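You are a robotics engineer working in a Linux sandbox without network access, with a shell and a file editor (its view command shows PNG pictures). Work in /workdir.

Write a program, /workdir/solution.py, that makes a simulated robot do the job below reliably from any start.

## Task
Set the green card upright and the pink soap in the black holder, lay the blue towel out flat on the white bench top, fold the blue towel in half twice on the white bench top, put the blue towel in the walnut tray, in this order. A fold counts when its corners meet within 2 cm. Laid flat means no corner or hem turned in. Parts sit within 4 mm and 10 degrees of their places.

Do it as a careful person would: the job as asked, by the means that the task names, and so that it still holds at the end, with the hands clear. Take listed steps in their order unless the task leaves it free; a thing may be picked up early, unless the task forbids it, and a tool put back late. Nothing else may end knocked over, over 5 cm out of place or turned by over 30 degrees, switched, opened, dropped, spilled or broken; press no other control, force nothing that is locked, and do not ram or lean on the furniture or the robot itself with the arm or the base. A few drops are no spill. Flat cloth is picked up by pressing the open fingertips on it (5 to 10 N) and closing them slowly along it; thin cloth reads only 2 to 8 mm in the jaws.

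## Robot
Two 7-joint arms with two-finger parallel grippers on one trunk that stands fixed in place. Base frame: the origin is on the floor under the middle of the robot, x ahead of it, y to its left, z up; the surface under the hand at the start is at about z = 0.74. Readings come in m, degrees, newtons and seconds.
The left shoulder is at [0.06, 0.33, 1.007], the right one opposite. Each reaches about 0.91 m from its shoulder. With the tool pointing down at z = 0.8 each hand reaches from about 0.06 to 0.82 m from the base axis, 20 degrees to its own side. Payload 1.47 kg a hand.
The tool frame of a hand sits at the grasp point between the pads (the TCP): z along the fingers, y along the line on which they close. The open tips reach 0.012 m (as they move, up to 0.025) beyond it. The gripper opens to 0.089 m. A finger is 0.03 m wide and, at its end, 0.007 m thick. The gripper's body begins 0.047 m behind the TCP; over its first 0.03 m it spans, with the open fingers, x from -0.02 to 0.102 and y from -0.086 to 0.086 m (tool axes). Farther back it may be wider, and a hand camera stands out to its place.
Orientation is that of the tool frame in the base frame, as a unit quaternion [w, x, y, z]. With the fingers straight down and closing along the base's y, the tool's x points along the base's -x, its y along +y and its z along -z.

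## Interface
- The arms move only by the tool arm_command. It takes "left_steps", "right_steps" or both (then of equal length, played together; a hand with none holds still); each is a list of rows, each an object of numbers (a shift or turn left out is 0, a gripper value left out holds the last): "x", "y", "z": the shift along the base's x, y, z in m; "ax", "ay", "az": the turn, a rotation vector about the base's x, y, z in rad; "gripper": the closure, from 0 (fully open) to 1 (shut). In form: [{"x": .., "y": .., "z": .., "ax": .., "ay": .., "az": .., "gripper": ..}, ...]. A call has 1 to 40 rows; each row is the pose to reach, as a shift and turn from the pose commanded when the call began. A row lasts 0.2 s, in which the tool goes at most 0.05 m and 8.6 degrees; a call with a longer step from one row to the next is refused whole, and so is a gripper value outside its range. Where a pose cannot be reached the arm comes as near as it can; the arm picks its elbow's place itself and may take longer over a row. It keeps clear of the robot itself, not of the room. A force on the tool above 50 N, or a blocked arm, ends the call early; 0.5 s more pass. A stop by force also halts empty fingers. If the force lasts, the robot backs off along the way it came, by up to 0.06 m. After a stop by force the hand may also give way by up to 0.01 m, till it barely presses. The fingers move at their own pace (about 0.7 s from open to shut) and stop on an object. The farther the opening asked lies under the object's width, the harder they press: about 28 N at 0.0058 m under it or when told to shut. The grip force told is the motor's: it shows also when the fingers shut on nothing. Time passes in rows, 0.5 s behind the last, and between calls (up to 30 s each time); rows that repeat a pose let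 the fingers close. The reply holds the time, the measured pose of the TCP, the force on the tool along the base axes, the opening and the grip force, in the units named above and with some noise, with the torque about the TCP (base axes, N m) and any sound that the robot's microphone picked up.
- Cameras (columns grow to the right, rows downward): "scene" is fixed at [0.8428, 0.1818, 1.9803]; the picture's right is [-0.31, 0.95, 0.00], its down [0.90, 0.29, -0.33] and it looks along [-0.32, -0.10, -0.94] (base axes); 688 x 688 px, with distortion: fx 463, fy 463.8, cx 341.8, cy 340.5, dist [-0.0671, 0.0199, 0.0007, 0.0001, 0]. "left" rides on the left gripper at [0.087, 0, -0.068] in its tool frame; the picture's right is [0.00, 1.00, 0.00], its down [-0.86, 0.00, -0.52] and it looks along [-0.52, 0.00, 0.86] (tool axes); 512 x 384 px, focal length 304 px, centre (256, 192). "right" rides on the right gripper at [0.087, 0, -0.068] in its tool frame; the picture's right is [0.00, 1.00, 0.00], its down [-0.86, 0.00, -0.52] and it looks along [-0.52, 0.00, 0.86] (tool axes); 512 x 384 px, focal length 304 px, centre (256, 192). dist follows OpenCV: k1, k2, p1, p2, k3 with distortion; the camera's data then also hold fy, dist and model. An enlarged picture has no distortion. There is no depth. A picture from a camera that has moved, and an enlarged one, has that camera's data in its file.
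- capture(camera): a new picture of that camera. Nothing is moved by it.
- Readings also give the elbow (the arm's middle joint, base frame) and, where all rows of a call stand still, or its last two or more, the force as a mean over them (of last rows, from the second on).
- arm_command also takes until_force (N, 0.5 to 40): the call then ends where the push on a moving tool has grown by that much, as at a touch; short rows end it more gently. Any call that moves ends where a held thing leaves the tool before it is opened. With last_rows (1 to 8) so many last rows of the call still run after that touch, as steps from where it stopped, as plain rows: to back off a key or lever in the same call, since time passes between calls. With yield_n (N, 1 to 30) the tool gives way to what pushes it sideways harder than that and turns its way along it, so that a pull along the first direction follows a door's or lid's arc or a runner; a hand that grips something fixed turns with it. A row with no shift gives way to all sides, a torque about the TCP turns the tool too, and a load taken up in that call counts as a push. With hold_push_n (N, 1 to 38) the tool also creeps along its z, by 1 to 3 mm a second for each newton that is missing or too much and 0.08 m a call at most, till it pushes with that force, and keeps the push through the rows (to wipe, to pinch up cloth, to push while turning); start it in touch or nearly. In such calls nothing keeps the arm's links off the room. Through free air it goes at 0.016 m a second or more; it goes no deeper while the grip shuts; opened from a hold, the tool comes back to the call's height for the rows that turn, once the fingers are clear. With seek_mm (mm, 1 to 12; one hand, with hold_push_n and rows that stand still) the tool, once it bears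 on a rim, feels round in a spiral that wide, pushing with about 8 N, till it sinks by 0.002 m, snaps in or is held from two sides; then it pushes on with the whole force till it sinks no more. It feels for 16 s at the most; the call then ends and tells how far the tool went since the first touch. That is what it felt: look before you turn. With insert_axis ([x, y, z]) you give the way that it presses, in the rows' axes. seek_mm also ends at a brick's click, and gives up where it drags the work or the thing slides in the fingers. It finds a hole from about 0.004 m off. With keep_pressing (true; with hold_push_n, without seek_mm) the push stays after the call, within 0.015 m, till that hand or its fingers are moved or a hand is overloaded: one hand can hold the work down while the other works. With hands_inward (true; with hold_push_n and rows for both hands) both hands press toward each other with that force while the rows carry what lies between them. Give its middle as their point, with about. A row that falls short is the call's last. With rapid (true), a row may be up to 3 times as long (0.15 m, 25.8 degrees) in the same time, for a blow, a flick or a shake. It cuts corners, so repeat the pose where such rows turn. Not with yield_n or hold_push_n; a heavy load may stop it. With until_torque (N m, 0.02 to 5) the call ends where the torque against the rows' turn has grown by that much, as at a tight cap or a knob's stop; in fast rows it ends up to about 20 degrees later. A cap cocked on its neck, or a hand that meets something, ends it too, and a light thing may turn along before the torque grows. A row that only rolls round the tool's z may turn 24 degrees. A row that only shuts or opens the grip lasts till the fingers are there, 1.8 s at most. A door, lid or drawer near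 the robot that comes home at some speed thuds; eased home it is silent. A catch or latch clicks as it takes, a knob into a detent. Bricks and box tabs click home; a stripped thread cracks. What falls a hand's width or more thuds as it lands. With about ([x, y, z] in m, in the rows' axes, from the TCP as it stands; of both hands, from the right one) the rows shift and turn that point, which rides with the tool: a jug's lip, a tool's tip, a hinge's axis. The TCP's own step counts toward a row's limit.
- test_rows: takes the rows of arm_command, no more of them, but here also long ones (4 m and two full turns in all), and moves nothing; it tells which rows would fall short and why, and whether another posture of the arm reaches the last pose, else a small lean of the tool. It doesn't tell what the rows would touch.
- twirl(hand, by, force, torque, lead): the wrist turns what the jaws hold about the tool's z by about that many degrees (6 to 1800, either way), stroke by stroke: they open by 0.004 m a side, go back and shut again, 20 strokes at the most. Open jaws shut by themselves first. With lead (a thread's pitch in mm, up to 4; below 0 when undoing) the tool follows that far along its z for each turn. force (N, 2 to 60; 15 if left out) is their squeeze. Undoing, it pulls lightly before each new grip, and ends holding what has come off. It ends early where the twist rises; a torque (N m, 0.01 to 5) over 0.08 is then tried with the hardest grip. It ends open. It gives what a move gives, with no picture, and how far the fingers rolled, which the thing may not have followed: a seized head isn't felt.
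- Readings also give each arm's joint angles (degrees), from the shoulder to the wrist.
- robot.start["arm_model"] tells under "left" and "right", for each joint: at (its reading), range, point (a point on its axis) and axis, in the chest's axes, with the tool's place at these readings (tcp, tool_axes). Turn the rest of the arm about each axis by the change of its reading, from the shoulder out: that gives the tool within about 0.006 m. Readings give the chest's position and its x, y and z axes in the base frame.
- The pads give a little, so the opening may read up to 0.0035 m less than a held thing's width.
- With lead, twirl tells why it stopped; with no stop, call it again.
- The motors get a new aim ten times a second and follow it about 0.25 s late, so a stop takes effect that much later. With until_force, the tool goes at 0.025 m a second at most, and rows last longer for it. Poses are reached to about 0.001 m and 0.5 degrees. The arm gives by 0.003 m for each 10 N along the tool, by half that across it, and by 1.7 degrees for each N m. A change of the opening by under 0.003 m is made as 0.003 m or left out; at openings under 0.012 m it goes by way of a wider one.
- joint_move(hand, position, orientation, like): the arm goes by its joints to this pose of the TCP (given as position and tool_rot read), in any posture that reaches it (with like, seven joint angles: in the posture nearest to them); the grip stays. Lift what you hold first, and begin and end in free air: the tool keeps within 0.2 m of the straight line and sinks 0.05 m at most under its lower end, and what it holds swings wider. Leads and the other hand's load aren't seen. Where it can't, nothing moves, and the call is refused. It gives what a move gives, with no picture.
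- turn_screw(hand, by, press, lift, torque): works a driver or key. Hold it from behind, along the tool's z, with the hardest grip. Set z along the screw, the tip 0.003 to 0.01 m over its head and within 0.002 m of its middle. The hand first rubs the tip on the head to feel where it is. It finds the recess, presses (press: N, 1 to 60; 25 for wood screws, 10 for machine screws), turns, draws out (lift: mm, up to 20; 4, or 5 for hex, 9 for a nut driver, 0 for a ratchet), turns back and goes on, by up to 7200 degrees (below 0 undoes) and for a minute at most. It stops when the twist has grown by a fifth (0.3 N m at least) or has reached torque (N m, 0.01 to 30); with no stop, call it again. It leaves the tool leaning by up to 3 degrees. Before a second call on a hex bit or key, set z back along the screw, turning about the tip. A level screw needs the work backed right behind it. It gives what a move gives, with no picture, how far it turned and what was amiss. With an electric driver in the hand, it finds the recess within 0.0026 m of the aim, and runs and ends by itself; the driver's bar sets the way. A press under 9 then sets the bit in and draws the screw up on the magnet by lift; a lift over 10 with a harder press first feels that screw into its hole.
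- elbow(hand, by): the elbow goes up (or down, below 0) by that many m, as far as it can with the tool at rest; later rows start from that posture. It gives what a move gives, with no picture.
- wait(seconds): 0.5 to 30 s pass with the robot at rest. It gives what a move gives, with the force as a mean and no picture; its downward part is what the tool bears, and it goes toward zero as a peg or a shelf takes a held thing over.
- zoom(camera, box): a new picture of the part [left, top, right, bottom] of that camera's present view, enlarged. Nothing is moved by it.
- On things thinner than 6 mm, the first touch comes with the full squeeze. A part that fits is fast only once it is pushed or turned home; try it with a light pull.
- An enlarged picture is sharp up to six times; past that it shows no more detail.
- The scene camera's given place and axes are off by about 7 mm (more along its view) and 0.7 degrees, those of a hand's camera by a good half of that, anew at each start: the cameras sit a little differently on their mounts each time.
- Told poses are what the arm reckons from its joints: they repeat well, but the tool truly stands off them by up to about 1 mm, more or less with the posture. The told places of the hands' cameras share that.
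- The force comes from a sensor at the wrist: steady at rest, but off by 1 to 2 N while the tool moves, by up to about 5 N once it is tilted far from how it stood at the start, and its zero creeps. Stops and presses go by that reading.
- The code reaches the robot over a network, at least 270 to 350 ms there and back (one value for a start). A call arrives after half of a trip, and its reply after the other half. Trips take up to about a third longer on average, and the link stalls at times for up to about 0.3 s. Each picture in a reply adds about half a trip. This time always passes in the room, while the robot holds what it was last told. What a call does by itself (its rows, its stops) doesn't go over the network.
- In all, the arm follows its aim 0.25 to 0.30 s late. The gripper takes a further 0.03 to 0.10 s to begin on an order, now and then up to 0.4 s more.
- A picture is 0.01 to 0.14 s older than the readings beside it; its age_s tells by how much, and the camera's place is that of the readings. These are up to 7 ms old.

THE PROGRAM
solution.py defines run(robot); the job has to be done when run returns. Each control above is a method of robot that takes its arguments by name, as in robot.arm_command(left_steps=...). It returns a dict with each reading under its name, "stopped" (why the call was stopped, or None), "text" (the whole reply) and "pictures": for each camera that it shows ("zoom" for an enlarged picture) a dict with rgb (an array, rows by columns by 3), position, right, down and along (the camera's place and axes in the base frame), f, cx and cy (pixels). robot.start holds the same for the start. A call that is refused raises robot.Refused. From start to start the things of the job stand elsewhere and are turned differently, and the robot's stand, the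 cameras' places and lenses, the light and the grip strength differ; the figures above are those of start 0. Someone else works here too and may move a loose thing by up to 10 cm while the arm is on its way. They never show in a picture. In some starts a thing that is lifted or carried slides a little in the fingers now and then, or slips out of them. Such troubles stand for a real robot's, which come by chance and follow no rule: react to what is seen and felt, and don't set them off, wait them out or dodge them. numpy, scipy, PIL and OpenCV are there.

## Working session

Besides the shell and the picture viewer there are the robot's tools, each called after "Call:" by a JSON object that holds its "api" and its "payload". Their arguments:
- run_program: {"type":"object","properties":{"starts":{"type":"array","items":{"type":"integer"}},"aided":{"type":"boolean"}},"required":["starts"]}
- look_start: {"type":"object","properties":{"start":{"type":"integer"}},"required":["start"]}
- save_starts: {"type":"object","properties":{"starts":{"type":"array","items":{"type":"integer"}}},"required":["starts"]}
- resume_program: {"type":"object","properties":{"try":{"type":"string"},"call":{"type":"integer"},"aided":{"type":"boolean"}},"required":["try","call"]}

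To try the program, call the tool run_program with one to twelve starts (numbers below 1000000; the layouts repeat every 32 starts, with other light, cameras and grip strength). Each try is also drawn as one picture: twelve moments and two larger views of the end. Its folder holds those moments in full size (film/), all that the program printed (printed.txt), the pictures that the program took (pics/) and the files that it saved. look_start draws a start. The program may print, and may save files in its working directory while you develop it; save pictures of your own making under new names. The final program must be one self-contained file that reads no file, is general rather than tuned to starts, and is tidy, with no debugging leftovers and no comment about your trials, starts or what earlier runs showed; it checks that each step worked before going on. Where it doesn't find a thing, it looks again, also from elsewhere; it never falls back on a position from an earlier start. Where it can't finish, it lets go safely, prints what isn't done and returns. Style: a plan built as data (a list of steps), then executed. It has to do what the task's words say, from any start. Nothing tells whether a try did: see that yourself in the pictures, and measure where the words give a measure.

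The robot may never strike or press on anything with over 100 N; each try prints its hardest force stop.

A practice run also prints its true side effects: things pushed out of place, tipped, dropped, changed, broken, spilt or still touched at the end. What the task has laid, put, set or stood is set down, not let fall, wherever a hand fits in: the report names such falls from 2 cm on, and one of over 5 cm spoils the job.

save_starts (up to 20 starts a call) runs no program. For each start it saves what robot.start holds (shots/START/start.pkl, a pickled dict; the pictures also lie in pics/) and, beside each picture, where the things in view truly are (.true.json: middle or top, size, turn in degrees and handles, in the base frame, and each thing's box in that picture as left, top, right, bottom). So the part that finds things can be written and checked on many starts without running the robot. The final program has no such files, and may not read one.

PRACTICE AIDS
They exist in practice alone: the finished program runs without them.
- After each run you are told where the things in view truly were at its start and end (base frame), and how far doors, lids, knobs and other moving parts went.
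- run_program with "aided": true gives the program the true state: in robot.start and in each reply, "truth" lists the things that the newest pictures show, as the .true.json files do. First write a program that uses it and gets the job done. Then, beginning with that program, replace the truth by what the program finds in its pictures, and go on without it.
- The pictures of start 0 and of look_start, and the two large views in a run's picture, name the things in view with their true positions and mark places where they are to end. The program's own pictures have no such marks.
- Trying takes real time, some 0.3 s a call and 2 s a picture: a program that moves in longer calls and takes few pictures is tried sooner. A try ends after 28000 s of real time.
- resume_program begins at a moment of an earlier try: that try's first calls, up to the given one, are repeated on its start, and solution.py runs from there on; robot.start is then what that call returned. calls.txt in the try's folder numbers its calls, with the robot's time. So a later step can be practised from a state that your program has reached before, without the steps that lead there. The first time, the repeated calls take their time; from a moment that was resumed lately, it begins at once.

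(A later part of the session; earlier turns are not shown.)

View /workdir/v/a.png

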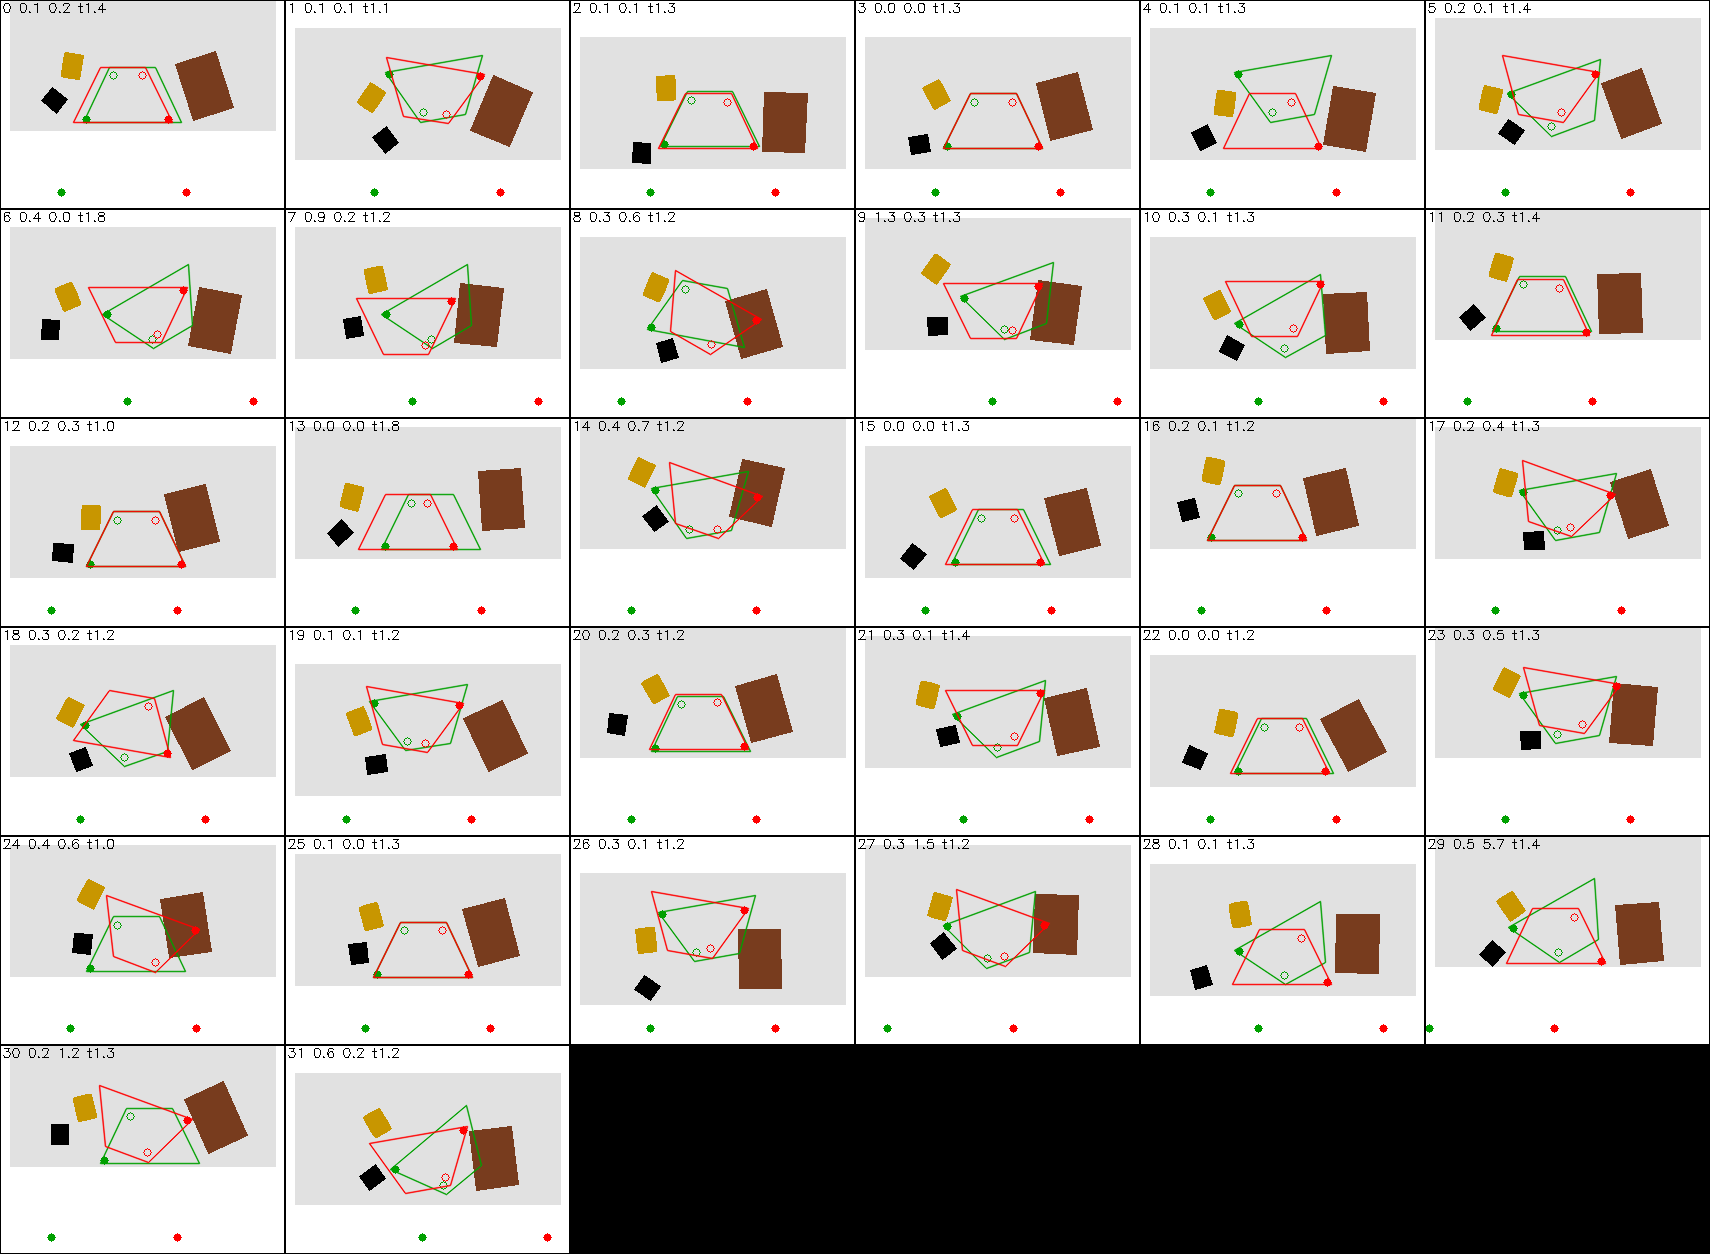

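View /workdir/v/b.png

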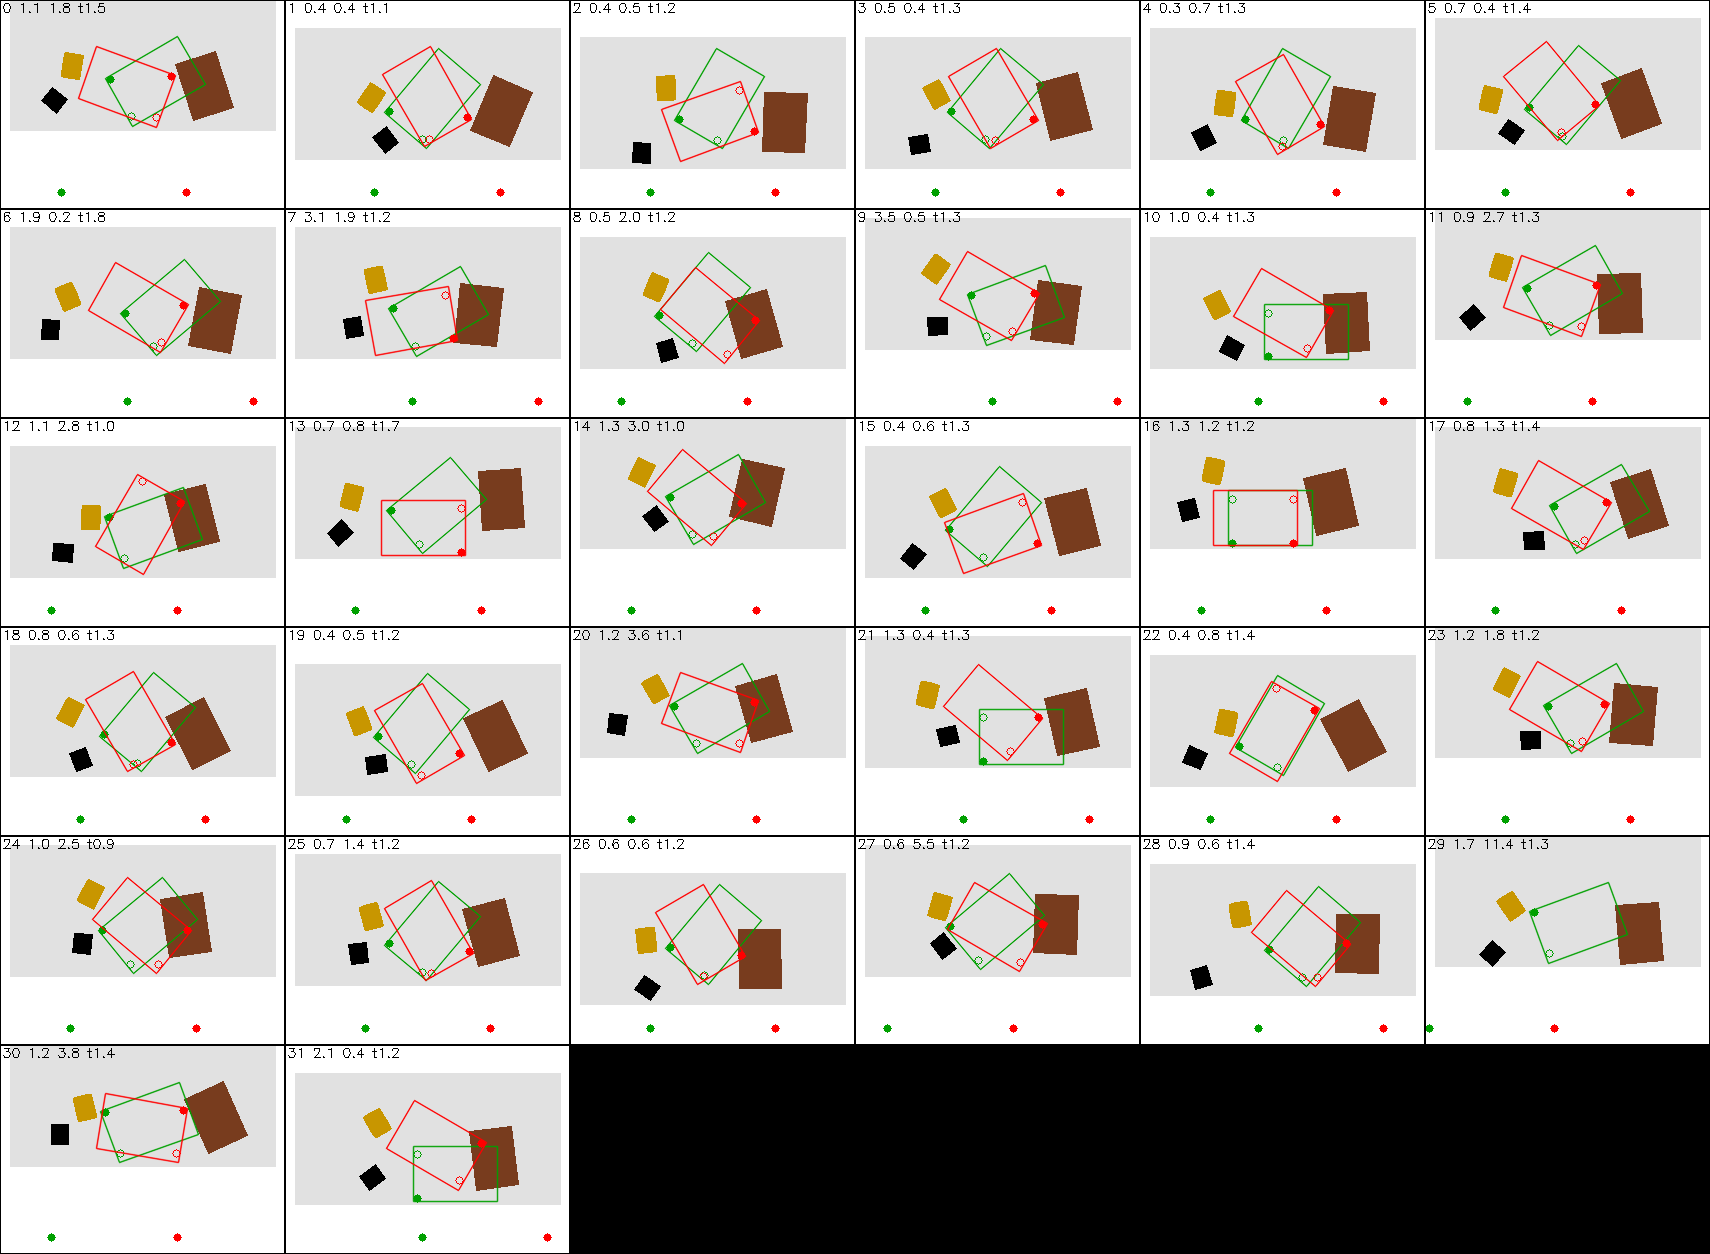

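```bash
cd /workdir; wc -l src/*.py; cat src/i_flat.py
```

```text
   156 src/a_base.py
   230 src/b_rig.py
   205 src/c_view.py
   208 src/d_shape.py
   116 src/e_outline.py
   192 src/f_station.py
   223 src/g_parts.py
   286 src/h_cloth.py
   173 src/i_flat.py
   231 src/j_fold.py
    65 src/k_plan.py
  2085 total


# ---------------------------------------------------------------- laying the towel out

class Spreader:
    """Lays the towel out flat: it finds its way to the two corners of a short hem, lifts them and draws the rest out."""

    SHORT, LONG = 0.31, 0.44   # the most that the grips on a short and on a long hem are apart

    def __init__(self, cloth):
        self.cloth, self.rig, self.station = cloth, cloth.rig, cloth.station
        self.twists = cycle((0, 70, -70, 180))
        self.doubts, self.failed = {}, []
        self.room = self.site = None

    def choose_site(self):
        self.room = Room(self.station)
        reaches = [(h, (end * (LENGTH / 2 - 0.04), SIDE[h] * 0.13), limit) for h in HANDS for end, limit in ((1, 0.82), (-1, 0.72))]
        cost, self.site = self.room.site(LENGTH, [WIDTH], reaches)
        log('  flat site', round(cost, 2), self.site.origin[:2].round(2), round(self.site.yaw))  # DEV

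    def trail_site(self, anchor):
        """Where one hand can draw the towel out behind it so that the other gets at its corners, after the cost."""
        free = other(anchor)
        reaches = [(anchor, (0.21, 0.0), 0.68), (anchor, (-0.25, 0.0), 0.8), (free, (0.2, 0.0), 0.76), (free, (0.02, 0.0), 0.72)]
        pairs = [{anchor: (-0.25, 0.0), free: point} for point in ((0.02, 0.06), (0.02, -0.06), (0.2, 0.0))]
        return self.room.site(0.52, [0.1, 0.24, 0.24], reaches, pairs, range(-180, 180, 10), 0.09)

    def wide_site(self, anchor, span):
        """Where the hands can lay a long hem or a diagonal so that the free hand then gets at the next corner, after the cost."""
        widths, options = [0.24 if span > self.LONG else span + 0.04, span + 0.04], []
        for way in (-1, 1):
            ends = [{h: (x, SIDE[h] * way * span / 2) for h in HANDS} for x in (-0.19, 0.13)]
            corner = (-0.1, SIDE[anchor] * way * (widths[0] / 2 - 0.02))
            reaches = [(h, end[h], limit) for h in HANDS for end, limit in zip(ends, (0.85, 0.8))] + [(other(anchor), corner, 0.77)]
            yaws = np.arange(-60, 61, 10) + 90 * (1 - way)
            options.append(self.room.site(0.29, widths, reaches, ends + [{**ends[1], other(anchor): corner}], yaws, bare=corner))
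        return min(options, key=lambda option: option[0])

    def cost(self, hand, corner, along):
        tried = sum(np.linalg.norm(place - corner.tip) < 0.012 for place in self.failed)
        return self.cloth.approach(hand, Pinch.at(corner, along))[0] + corner.doubt + 3 * tried

    def take(self, corners, hems):
        self.failed += [corner.tip for corner in corners.values()]
        self.doubts.update({h: corner.doubt for h, corner in corners.items()})
        self.doubts.update({h: corner.doubt for h, corner in self.cloth.take_corners(corners, hems).items()})
        self.cloth.raise_grips()
        self.failed.clear()

    def take_hem(self, outline):
        """Takes two free corners that a whole short hem joins, if there are such."""
        options = []
        for left, right in product([c for c in outline.corners if c.doubt < 2.5], repeat=2):
            line = right.tip - left.tip
            along = unit(line)
            if 0.25 < np.linalg.norm(line) < 0.315 and min((left.edges @ along).max(), (right.edges @ -along).max()) > 0.94:
                cost = self.cost("left", left, along) + self.cost("right", right, -along) + 5 * (1 + along[1])
                options.append((cost, {"left": left, "right": right}, {"left": along, "right": -along}))
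        cost, corners, hems = min(options, key=lambda option: option[0], default=(99, None, None))
        if cost < 16:
            self.take(corners, hems)
        return cost < 16

    def take_first(self, outline):
        """Takes a free corner, if there is one."""
        trails = {h: self.trail_site(h)[0] for h in HANDS}
        options = [(self.cost(h, c, hem) + 2 * (trails[h] - min(trails.values())), h, c, hem)
                   for h in HANDS for c in outline.corners for hem in c.edges]
        cost, hand, corner, hem = min(options, key=lambda option: option[0], default=(99, None, None, None))
        if cost < 10:
            self.take({hand: corner}, {hand: hem})
        return cost < 10

    def take_second(self):
        """Takes another corner with the free hand, best one that a short hem joins to the held one."""
        anchor, = self.cloth.holding
        hand, held, options = other(anchor), self.rig.position(anchor)[:2], []
        for corner in self.cloth.look().corners:
            span = np.linalg.norm(held - corner.tip)
            for hem in corner.edges if span > 0.16 and corner.doubt < 5 else []:
                joined = hem @ unit(held - corner.tip) > 0.85
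                options.append((self.cost(hand, corner, hem) + corner.doubt + 2 * (not joined) + 4 * (span > 0.31), corner, hem))
        cost, corner, hem = min(options, key=lambda option: option[0], default=(99, None, None))
        log('  second', round(cost, 1), np.round([o[0] for o in options], 1))  # DEV
        if cost < 17:
            self.take({hand: corner}, {hand: hem})

    def haul(self, outline):
        """Draws the heap to where both hands get at it, and so also changes its shape."""
        goal = self.room.site(0.34, [0.3], [(h, (0.1, 0.0), 0.68) for h in HANDS])[1].origin[:2]
        depth = ndimage.distance_transform_edt(outline.mask) * outline.grid.cell
        places = outline.grid.places((depth > 0.025) & (depth < 0.035))
        middle = outline.points.mean(0)
        way = goal - middle if np.linalg.norm(goal - middle) > 0.05 else direction(np.random.uniform(0, 360)) * 0.08
        pinches = [Pinch(places[np.argmax(places @ way)], direction(angle), 0.06) for angle in (0, 45, 90, 135)]
        _, facing, hand, pinch = min([(*self.cloth.approach(h, p), h, p) for h in HANDS for p in pinches], key=lambda o: o[0])
        self.cloth.hover({hand: pinch}, {hand: facing})
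        self.cloth.pinch({hand: pinch}, {hand: facing}, feel=True)
        pose = self.rig.pose(hand).but(lean=(0.0, 0.0))
        self.rig.go({hand: [self.rig.leaning(hand, pose.but(at_height(way * share, 0.0), z=TOP + z))
                            for share, z in ((0.1, 0.07), (0.9, 0.07), (1.0, 0.03))]}, 0.15)
        self.cloth.let_go([hand])

    def trail(self):
        """Lets the towel hang from one corner and draws it out over the bench."""
        anchor, = self.cloth.holding
        site = self.trail_site(anchor)[1]
        self.cloth.park()
        self.cloth.raise_grips()
        self.cloth.carry(site, [(0.21, 0.55), (0.2, 0.5), (-0.2, 0.08), (-0.25, 0.04)], twist=next(self.twists) * -SIDE[anchor])
        self.cloth.centre = site.origin[:2]

    def hang(self):
        """Lifts the two held corners and finds out how far apart they are."""
        start = max(-0.29, 0.2 - self.site.origin[0])
        self.cloth.carry(self.site, [(-0.1, 0.3), (start, 0.46)], float(np.clip(self.cloth.edge()[2] - 0.02, 0.2, 0.36)))
        return self.cloth.stretch(0.5)

    def lay_wide(self, span):
        """Lays a long hem or a diagonal down, so that the other corners show, and keeps one end of it."""
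        anchor, way, width, site = self.wide_site(span)
        self.cloth.carry(site, [(-0.14 * way, 0.37), (-0.14 * way, 0.3), (0.09 * way, 0.06), (0.14 * way, 0.022)], width)
        self.cloth.centre = site.origin[:2]
        self.cloth.let_go([other(anchor)])

    def draw_out(self, span):
        """Draws the towel, held by a short hem, away from the robot onto the bench; its lower hem meets the top trailing."""
        start, end = self.site.inward(self.cloth.edge()[0])[0], LENGTH / 2 - 0.04
        stops = [(start + 0.01, 0.43), (start + 0.12, 0.395), (start + 0.2, 0.33), (end - 0.05, 0.06), (end, 0.02)]
        self.cloth.carry(self.site, stops, span - 0.006)
        self.cloth.let_go(HANDS)
        self.cloth.centre, self.cloth.yaw = self.site.origin[:2], wrap(self.site.yaw, 180)

    def advance(self):
        """One move towards a flat towel, by what the hands hold. Returns whether it ended with the towel drawn out."""
        if not self.cloth.holding:
            outline = self.cloth.look()
            if not self.take_hem(outline) and not self.take_first(outline):
                self.haul(outline)
        elif len(self.cloth.holding) == 1:
            self.trail()
            self.take_second()
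        else:
            span = self.hang()
            if 0.22 < span < 0.285:
                self.draw_out(span)
                return True
            self.lay_wide(span)
            self.take_second()
        return False

    def lies_flat(self):
        outline, corners = self.cloth.sheet(TOP + 0.005)
        tips = np.array([corner.tip for corner in corners])
        spans = np.linalg.norm(tips[[0, 1, 2, 3, 0, 1]] - tips[[1, 2, 3, 0, 2, 3]], axis=1)
        full = np.array([WIDTH, LENGTH] * 2 + [math.hypot(WIDTH, LENGTH)] * 2)
        scale = np.clip(np.median(spans / full), 0.985, 1.015)
        filled = outline.area / cv2.contourArea(tips.astype(np.float32))
        log('  flat?', ((spans / scale - full) * 1000).round(), round(scale, 3), round(filled, 3))  # DEV
        dev_measure(self, tips)  # DEV
        return np.all(np.abs(spans / scale - full) < 0.013) and 0.96 < filled < 1.04

    def spread(self):
        self.choose_site()
        for _ in range(8):
            try:
                if self.advance():
                    return
            except Trouble as trouble:
                show(self.rig, f'trouble {trouble}')  # DEV
                self.cloth.let_go(self.cloth.empty_hands())
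        raise Trouble("no short hem of the towel could be taken")
```

```bash
cd /workdir; cat src/h_cloth.py
```

```text
# ---------------------------------------------------------------- handling cloth

SIDE = {"left": 1, "right": -1}


class Room:
    """The free part of the bench."""

    def __init__(self, station):
        self.bench = station.bench
        self.shoulders = {h: chain.shoulder[:2] for h, chain in station.rig.chain.items()}
        self.grid = grid = Grid(self.bench.low - 0.4, self.bench.high + 0.3, 0.004)
        cells = np.insert(grid.places(np.ones(grid.shape, bool)), 2, TOP, axis=1)
        clutter = KDTree(np.vstack([station.clutter, (9, 9)])).query(cells[:, :2], distance_upper_bound=0.02)[0] < 0.01
        holder, tray = (np.all(np.abs(station.where(shape).inward(cells)[:, :2]) < shape.size[:2] / 2 + extra, axis=1)
                        for shape, extra in ((HOLDER, 0.006), (TRAY, 0.0)))
        self.space, self.headroom = self.distances(clutter | holder | tray), self.distances(clutter | holder)

    def distances(self, taken):
        taken = ndimage.binary_fill_holes(taken.reshape(self.grid.shape))
        return (ndimage.distance_transform_edt(~taken) - ndimage.distance_transform_edt(taken)) * self.grid.cell

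    def apart(self, places):
        """How far the arms, seen from above, keep from each other with the hands at these places."""
        gaps = []
        for hand in HANDS:
            arm, point = places[hand] - self.shoulders[hand], places[other(hand)] - self.shoulders[hand]
            share = np.clip(np.sum(arm * point, 1) / np.sum(arm * arm, 1), 0.0, 1.0)
            crossed = (SIDE[hand] * (arm[:, 0] * point[:, 1] - arm[:, 1] * point[:, 0]) > 0) & (share < 1)
            gaps.append(np.linalg.norm(point - share[:, None] * arm, axis=1) * np.where(crossed, -1, 1))
        return np.min(gaps, axis=0)

    def site(self, length, widths, reaches, pairs=(), yaws=range(-45, 46, 5), overhang=0.0, bare=None):
        """The best place for a patch of cloth with these widths along its length, after its cost.

        Each of `reaches` is a hand, a point of the patch and how far from the shoulder that may lie at most;
        each of `pairs` gives points at which the two hands have to be at once. The back end may overhang the bench.
        Where `bare` is given, only that point has to lie on the bare bench, and the rest may lie over the tray."""
        patch = np.array(list(product(np.linspace(-0.5, 0.5, 13), repeat=2)))
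        patch *= np.column_stack([np.full(len(patch), length), np.interp(patch[:, 0], np.linspace(-0.5, 0.5, len(widths)), widths)])
        centres = self.bench.low + np.array(list(product(np.arange(0.08, 0.42, 0.01), np.arange(0.3, 1.05, 0.01))))
        centres = centres[self.grid.read(self.space, centres) > 0.4 * self.grid.read(self.space, centres).max()]
        options = []
        for yaw in yaws:
            axes = turn(UP * math.radians(yaw))[:2, :2]
            points = centres[:, None] + patch @ axes.T
            space = self.grid.read(self.space, points).min(1)
            margin = self.bench.margin(points[:, patch[:, 0] >= overhang - length / 2]).min(1)
            cost = 3 * np.maximum(0.06 - space, 0) + 0.002 * abs(wrap(yaw, 180)) + 4 * np.maximum(0.29 - points[..., 0].min(1), 0)
            if bare is not None:
                space = np.minimum(self.grid.read(self.headroom, points).min(1) - 0.01,
                                   self.grid.read(self.space, centres + axes @ bare) - 0.06)
                margin = np.minimum(margin, self.bench.margin(centres + axes @ bare) - 0.05)
            cost += (100 * np.maximum(0.008 - space, 0) + 400 * np.maximum(-0.01 - space, 0)
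                     + 100 * np.maximum(0.015 - margin, 0) + 3 * np.maximum(0.05 - margin, 0))
            for hand, point, limit in reaches:
                reach = np.linalg.norm(centres + axes @ point - self.shoulders[hand], axis=1)
                cost += 2 * np.maximum(reach - limit + 0.1, 0) + 25 * np.maximum(reach - limit, 0)
            for pair in pairs:
                cost += 15 * np.maximum(0.2 - self.apart({h: centres + axes @ point for h, point in pair.items()}), 0)
            options.append((cost.min(), yaw, centres[cost.argmin()]))
        cost, yaw, centre = min(options, key=lambda option: option[0])
        return cost, Frame.level(at_height(centre, TOP), yaw)


class Pinch:
    """Where and how cloth is taken. The fingers close across `hem`, which points from the grip along the held edge.

    The hand shifts by `sweep` while they close, so that one finger can stand still."""

    def __init__(self, place, hem, opening=0.05, force=8.0, tilt=(0.0, 0.0), height=0.008, sweep=(0.0, 0.0)):
        self.place, self.hem, self.tilt, self.sweep = (np.array(v, float) for v in (place, hem, tilt, sweep))
        self.opening, self.force, self.height = opening, force, height

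    @classmethod
    def at(cls, corner, along):
        """Across the one of a corner's hems that runs nearest to `along`."""
        hem, side = sorted(corner.edges, key=lambda edge: -edge @ along)
        return cls(corner.tip + 0.019 * hem + 0.021 * side, hem)


class Cloth:
    """Sees, pinches, carries and lays the towel."""

    def __init__(self, station):
        self.station, self.rig, self.eyes = station, station.rig, station.eyes
        self.holding = station.pinching
        self.centre, self.yaw = None, 0.0

    def park(self, but=(), back=0.0):
        self.station.park([h for h in HANDS if h not in self.holding and h not in but], back)

    def look(self, z=TOP + 0.005):
        """The towel's silhouette in the scene camera, with the free hands out of the way."""
        self.park()
        for _ in range(3):
            if self.centre is None:
                self.centre = self.find()
            view = self.eyes.look("scene", self.station.level_points(self.centre - 0.27, self.centre + 0.27, 2))
            outline = Outline(view, self.centre, 0.36, z)
            dev_outline(self, view, outline)  # DEV
            if outline.area < 0.008:
                self.centre = None
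                continue
            self.centre = (outline.border.min(0) + outline.border.max(0)) / 2
            if view.inside(view.project(np.insert(outline.border, 2, TOP, axis=1)), 3).mean() > 0.97:
                break
        if self.centre is None:
            raise Trouble("the blue towel is not to be seen")
        self.station.heap = outline.points[::9]
        return outline

    def sheet(self, z):
        """The silhouette of the flat or folded towel, and its corners."""
        outline = self.look(z)
        corners = outline.sheet(self.yaw)
        self.yaw = angle_of(corners[2].tip + corners[3].tip - corners[0].tip - corners[1].tip)
        return outline, corners

    def find(self):
        bench = self.station.bench
        for back in (0.0, 0.1):
            self.park(back=back)
            outline = Outline(self.eyes.look("scene"), (bench.low + bench.high) / 2, 0.72)
            if outline.area > 0.008:
                return outline.points.mean(0)
        raise Trouble("the blue towel is not to be seen")

    def pose_for(self, hand, pinch, facing):
        """The open fingertips just over the cloth, both equally high unless the pinch has a tilt."""
        pose = Pose(at_height(pinch.place, TOP + pinch.height), angle_of(pinch.hem) + facing, pinch.tilt, pinch.opening)
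        pose = self.rig.leaning(hand, pose, pinch.hem)
        return pose.but(UP * 0.012 * abs(pose.axes[2, 0]), opening=pinch.opening)

    def passable(self, hand, pose):
        """The pose, leaning as the arm needs it and raised over what stands on the bench."""
        obstacles = self.station.obstacles()
        for lift in np.arange(0.0, 0.06, 0.004):
            raised = self.rig.leaning(hand, pose.but(UP * lift))
            if raised.clearance(obstacles, 0.05) > 0.008:
                break
        if lift: log('  raised', hand, lift)  # DEV
        return raised

    def effort(self, hand, pose):
        roll = abs(self.rig.roll(hand, pose))
        return (roll / 180 + 0.3 * max(roll - 160, 0) + 10 * (roll > 172) + (np.linalg.norm(pose.lean) / 14) ** 2
                + 2000 * self.rig.chain[hand].overreach(pose.position, pose.lean))

    def approach(self, hand, pinch):
        """The better way round for the hand at a pinch, after its cost; above 10 it is not to be had."""
        options, obstacles = [], self.station.obstacles()
        for facing in (180, 0):
            pose = self.pose_for(hand, pinch, facing)
            cost = (self.effort(hand, pose) + (facing == 0) + 1500 * max(0.008 - pose.clearance(obstacles, pinch.opening), 0)
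                    + 500 * max(0.022 - self.station.bench.margin(pinch.place), 0))
            if other(hand) in self.holding:
                cost += 250 * max(0.05 - min(self.rig.gap({hand: pose.but(UP * z)}) for z in (0.0, 0.11)), 0)
            options.append((cost, facing))
        return min(options)

    def close_look(self, hand, corner, z=TOP + 0.005, within=0.035):
        """A corner as the hand's camera shows it, or None where it is not near its expected place."""
        view = self.eyes.look(hand, self.station.level_points(corner.tip - within - 0.04, corner.tip + within + 0.04, 2))
        outline = Outline(view, corner.tip, within + 0.065, z)
        near = [c for c in outline.corners if np.linalg.norm(c.tip - corner.tip) < within and c.inward @ corner.inward > 0.85]
        dev_corner(self, hand, view, outline, corner, near)  # DEV
        return near[0] if near else None

    def layers(self, camera, corner, z):
        """At a corner of the folded towel: the tip of the top layer, and the tips that stand out furthest."""
        middle = corner.tip + 0.025 * corner.inward
        view = self.eyes.look(camera, self.station.level_points(middle - 0.075, middle + 0.075, 2))
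        top, outer = Outline(view, middle, 0.1, z).layers(corner.inward)
        dev_layers(self, camera, view, corner, z, top, outer)  # DEV
        return top, outer

    def hover(self, pinches, facings):
        self.park(but=pinches)
        self.rig.travel({h: self.pose_for(h, p, facings[h]).but(z=TOP + 0.1, opening=p.opening) for h, p in pinches.items()})

    def take_corners(self, corners, hems):
        """Hovers over corners, looks at them closely and pinches each across a hem. Returns them as last seen."""
        pinches = {h: Pinch.at(corner, hems[h]) for h, corner in corners.items()}
        facings = {h: self.approach(h, pinch)[1] for h, pinch in pinches.items()}
        self.hover(pinches, facings)
        closer = {h: self.close_look(h, corner) for h, corner in corners.items()}
        if not all(closer.values()):
            raise Trouble("a corner of the towel is not where it was")
        self.pinch({h: Pinch.at(corner, hems[h]) for h, corner in closer.items()}, facings)
        return closer

    def pinch(self, pinches, facings, feel=False):
        """Lowers the open fingertips, presses them on the cloth and closes them slowly."""
        poses = {h: self.pose_for(h, pinch, facings[h]) for h, pinch in pinches.items()}
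        above = {h: self.rig.leaning(h, pose.but(z=TOP + 0.06, opening=pose.opening)) for h, pose in poses.items()}
        self.rig.go({h: [above[h]] + [poses[h]] * (not feel) for h in poses}, 0.12)
        if feel:
            self.rig.move({h: [pose] for h, pose in poses.items()}, 0.025, until_force=3)
        shares = np.r_[np.zeros(4), np.linspace(0, 1, 10 if any(p.sweep.any() for p in pinches.values()) else 4)[1:]]
        rows = {h: [self.rig.pose(h).but(at_height(p.sweep * min(1.1 * share, 1), 0.0), opening=p.opening * (1 - share))
                    for share in shares] for h, p in pinches.items()}
        self.holding.update(facings)
        self.rig.play(rows, hold_push_n=max(p.force for p in pinches.values()))
        show(self.rig, 'pinched lean %s' % [round(np.linalg.norm(p.lean)) for p in poses.values()])  # DEV
        self.check_grips()

    def walk(self, hand, pinch, facing, step):
        """Presses the open fingertips on the top layer and moves it by a step, first with one finger, then with the other."""
        pose, shares = self.pose_for(hand, pinch, facing), np.r_[np.zeros(3), np.linspace(0, 1, 11), 1.0]
        self.rig.go({hand: [pose]}, 0.12)
        self.rig.play({hand: [pose.but(at_height(step * share, 0.0), opening=pinch.opening - np.linalg.norm(step) * (1 - abs(1 - 2 * share)))
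                              for share in shares]}, hold_push_n=pinch.force)
        self.rig.rise([hand], TOP + 0.1, 0.1)

    def empty_hands(self):
        return [h for h in self.holding if self.rig.opening(h) < 0.0018]

    def check_grips(self):
        if self.empty_hands():
            raise Trouble("the fingers hold no cloth")

    def let_go(self, hands, opening=0.05):
        rows = {h: [self.rig.pose(h).but(opening=opening)] * 2 for h in hands}
        for hand in rows:
            self.holding.pop(hand, None)
        if rows:
            self.rig.play(rows)
            self.rig.rise(rows, TOP + 0.14)

    def put_down(self):
        """Lowers whatever cloth is held onto free bench and lets go of it."""
        self.let_go(self.empty_hands())
        try:
            if self.holding and (self.edge()[0][2] > TOP + 0.05 or self.station.bench.margin(self.edge()[0]) < 0.02):
                self.park()
                site = Room(self.station).site(0.34, [0.3], [(h, (0.1, SIDE[h] * 0.1), 0.7) for h in self.holding])[1]
                self.raise_grips()
                self.centre = site.origin[:2]
                self.carry(site, [(-0.05, 0.35), (0.1, 0.035)], 0.2 * (len(self.holding) - 1))
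        finally:
            self.let_go(self.holding)

    def edge(self):
        """The middle, direction and span of what the hands hold."""
        places = [self.rig.position(h) for h in HANDS if h in self.holding]
        line = places[0] - places[-1]
        return np.mean(places, 0), wrap(angle_of(line) - 90), np.linalg.norm(line[:2])

    def path(self, stops, twist=0.0):
        """The holding hands' poses through these stops: each a middle, a direction and a span of the held edge."""
        middle, yaw, span = self.edge()
        last, line = np.r_[middle, yaw if len(self.holding) == 2 else stops[0][1], span], []
        for index, (middle, yaw, span) in enumerate(stops):
            stop = np.r_[middle, yaw, span]
            count = math.ceil(max(np.linalg.norm((stop - last)[:3]) / 0.085, abs(stop[3] - last[3]) / 20, 1))
            line += [(last + share * (stop - last), (1 - share) * (index == 0)) for share in np.linspace(0, 1, count + 1)[1:]]
            last = stop
        paths = {}
        for hand, facing in self.holding.items():
            places = [stop[:3] + at_height(SIDE[hand] * stop[4] / 2 * across(direction(stop[3])), 0.0) for stop, _ in line]
            azimuths = np.array([self.rig.chain[hand].azimuth(place) for place in places])
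            rolls = np.array([stop[3] for stop, _ in line]) - 90 * SIDE[hand] + facing + twist - azimuths
            rolls = np.unwrap(np.r_[self.rig.roll(hand, self.rig.pose(hand)), rolls], period=360)
            rolls = np.clip(rolls[1:] + (rolls[0] - rolls[1]) * np.array([lag for _, lag in line]), -160, 160)
            paths[hand] = [self.passable(hand, Pose(*pose)) for pose in zip(places, azimuths + rolls)]
        return paths

    def carry(self, site, stops, span=0.0, twist=0.0):
        """Takes the held edge along a site's middle line, through stops given by their place along it and height."""
        self.rig.go(self.path([(site.outward((x, 0.0, z)), wrap(site.yaw, 180), span) for x, z in stops], twist), 0.22)
        self.check_grips()

    def raise_grips(self, z=TOP + 0.11):
        self.rig.go({h: [self.rig.leaning(h, self.rig.pose(h).but(z=max(z, self.rig.position(h)[2])))] for h in self.holding}, 0.15)
        self.check_grips()

    def stretch(self, limit):
        """Draws the hands apart till the cloth is taut. Returns the span."""
        middle, yaw, _ = self.edge()
        stopped = self.rig.move(self.path([(middle, yaw, limit)]), 0.025, until_force=2)
        show(self.rig, f'stretched {self.edge()[2]:.3f}')  # DEV
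        self.check_grips()
        return self.edge()[2] if stopped else limit
```

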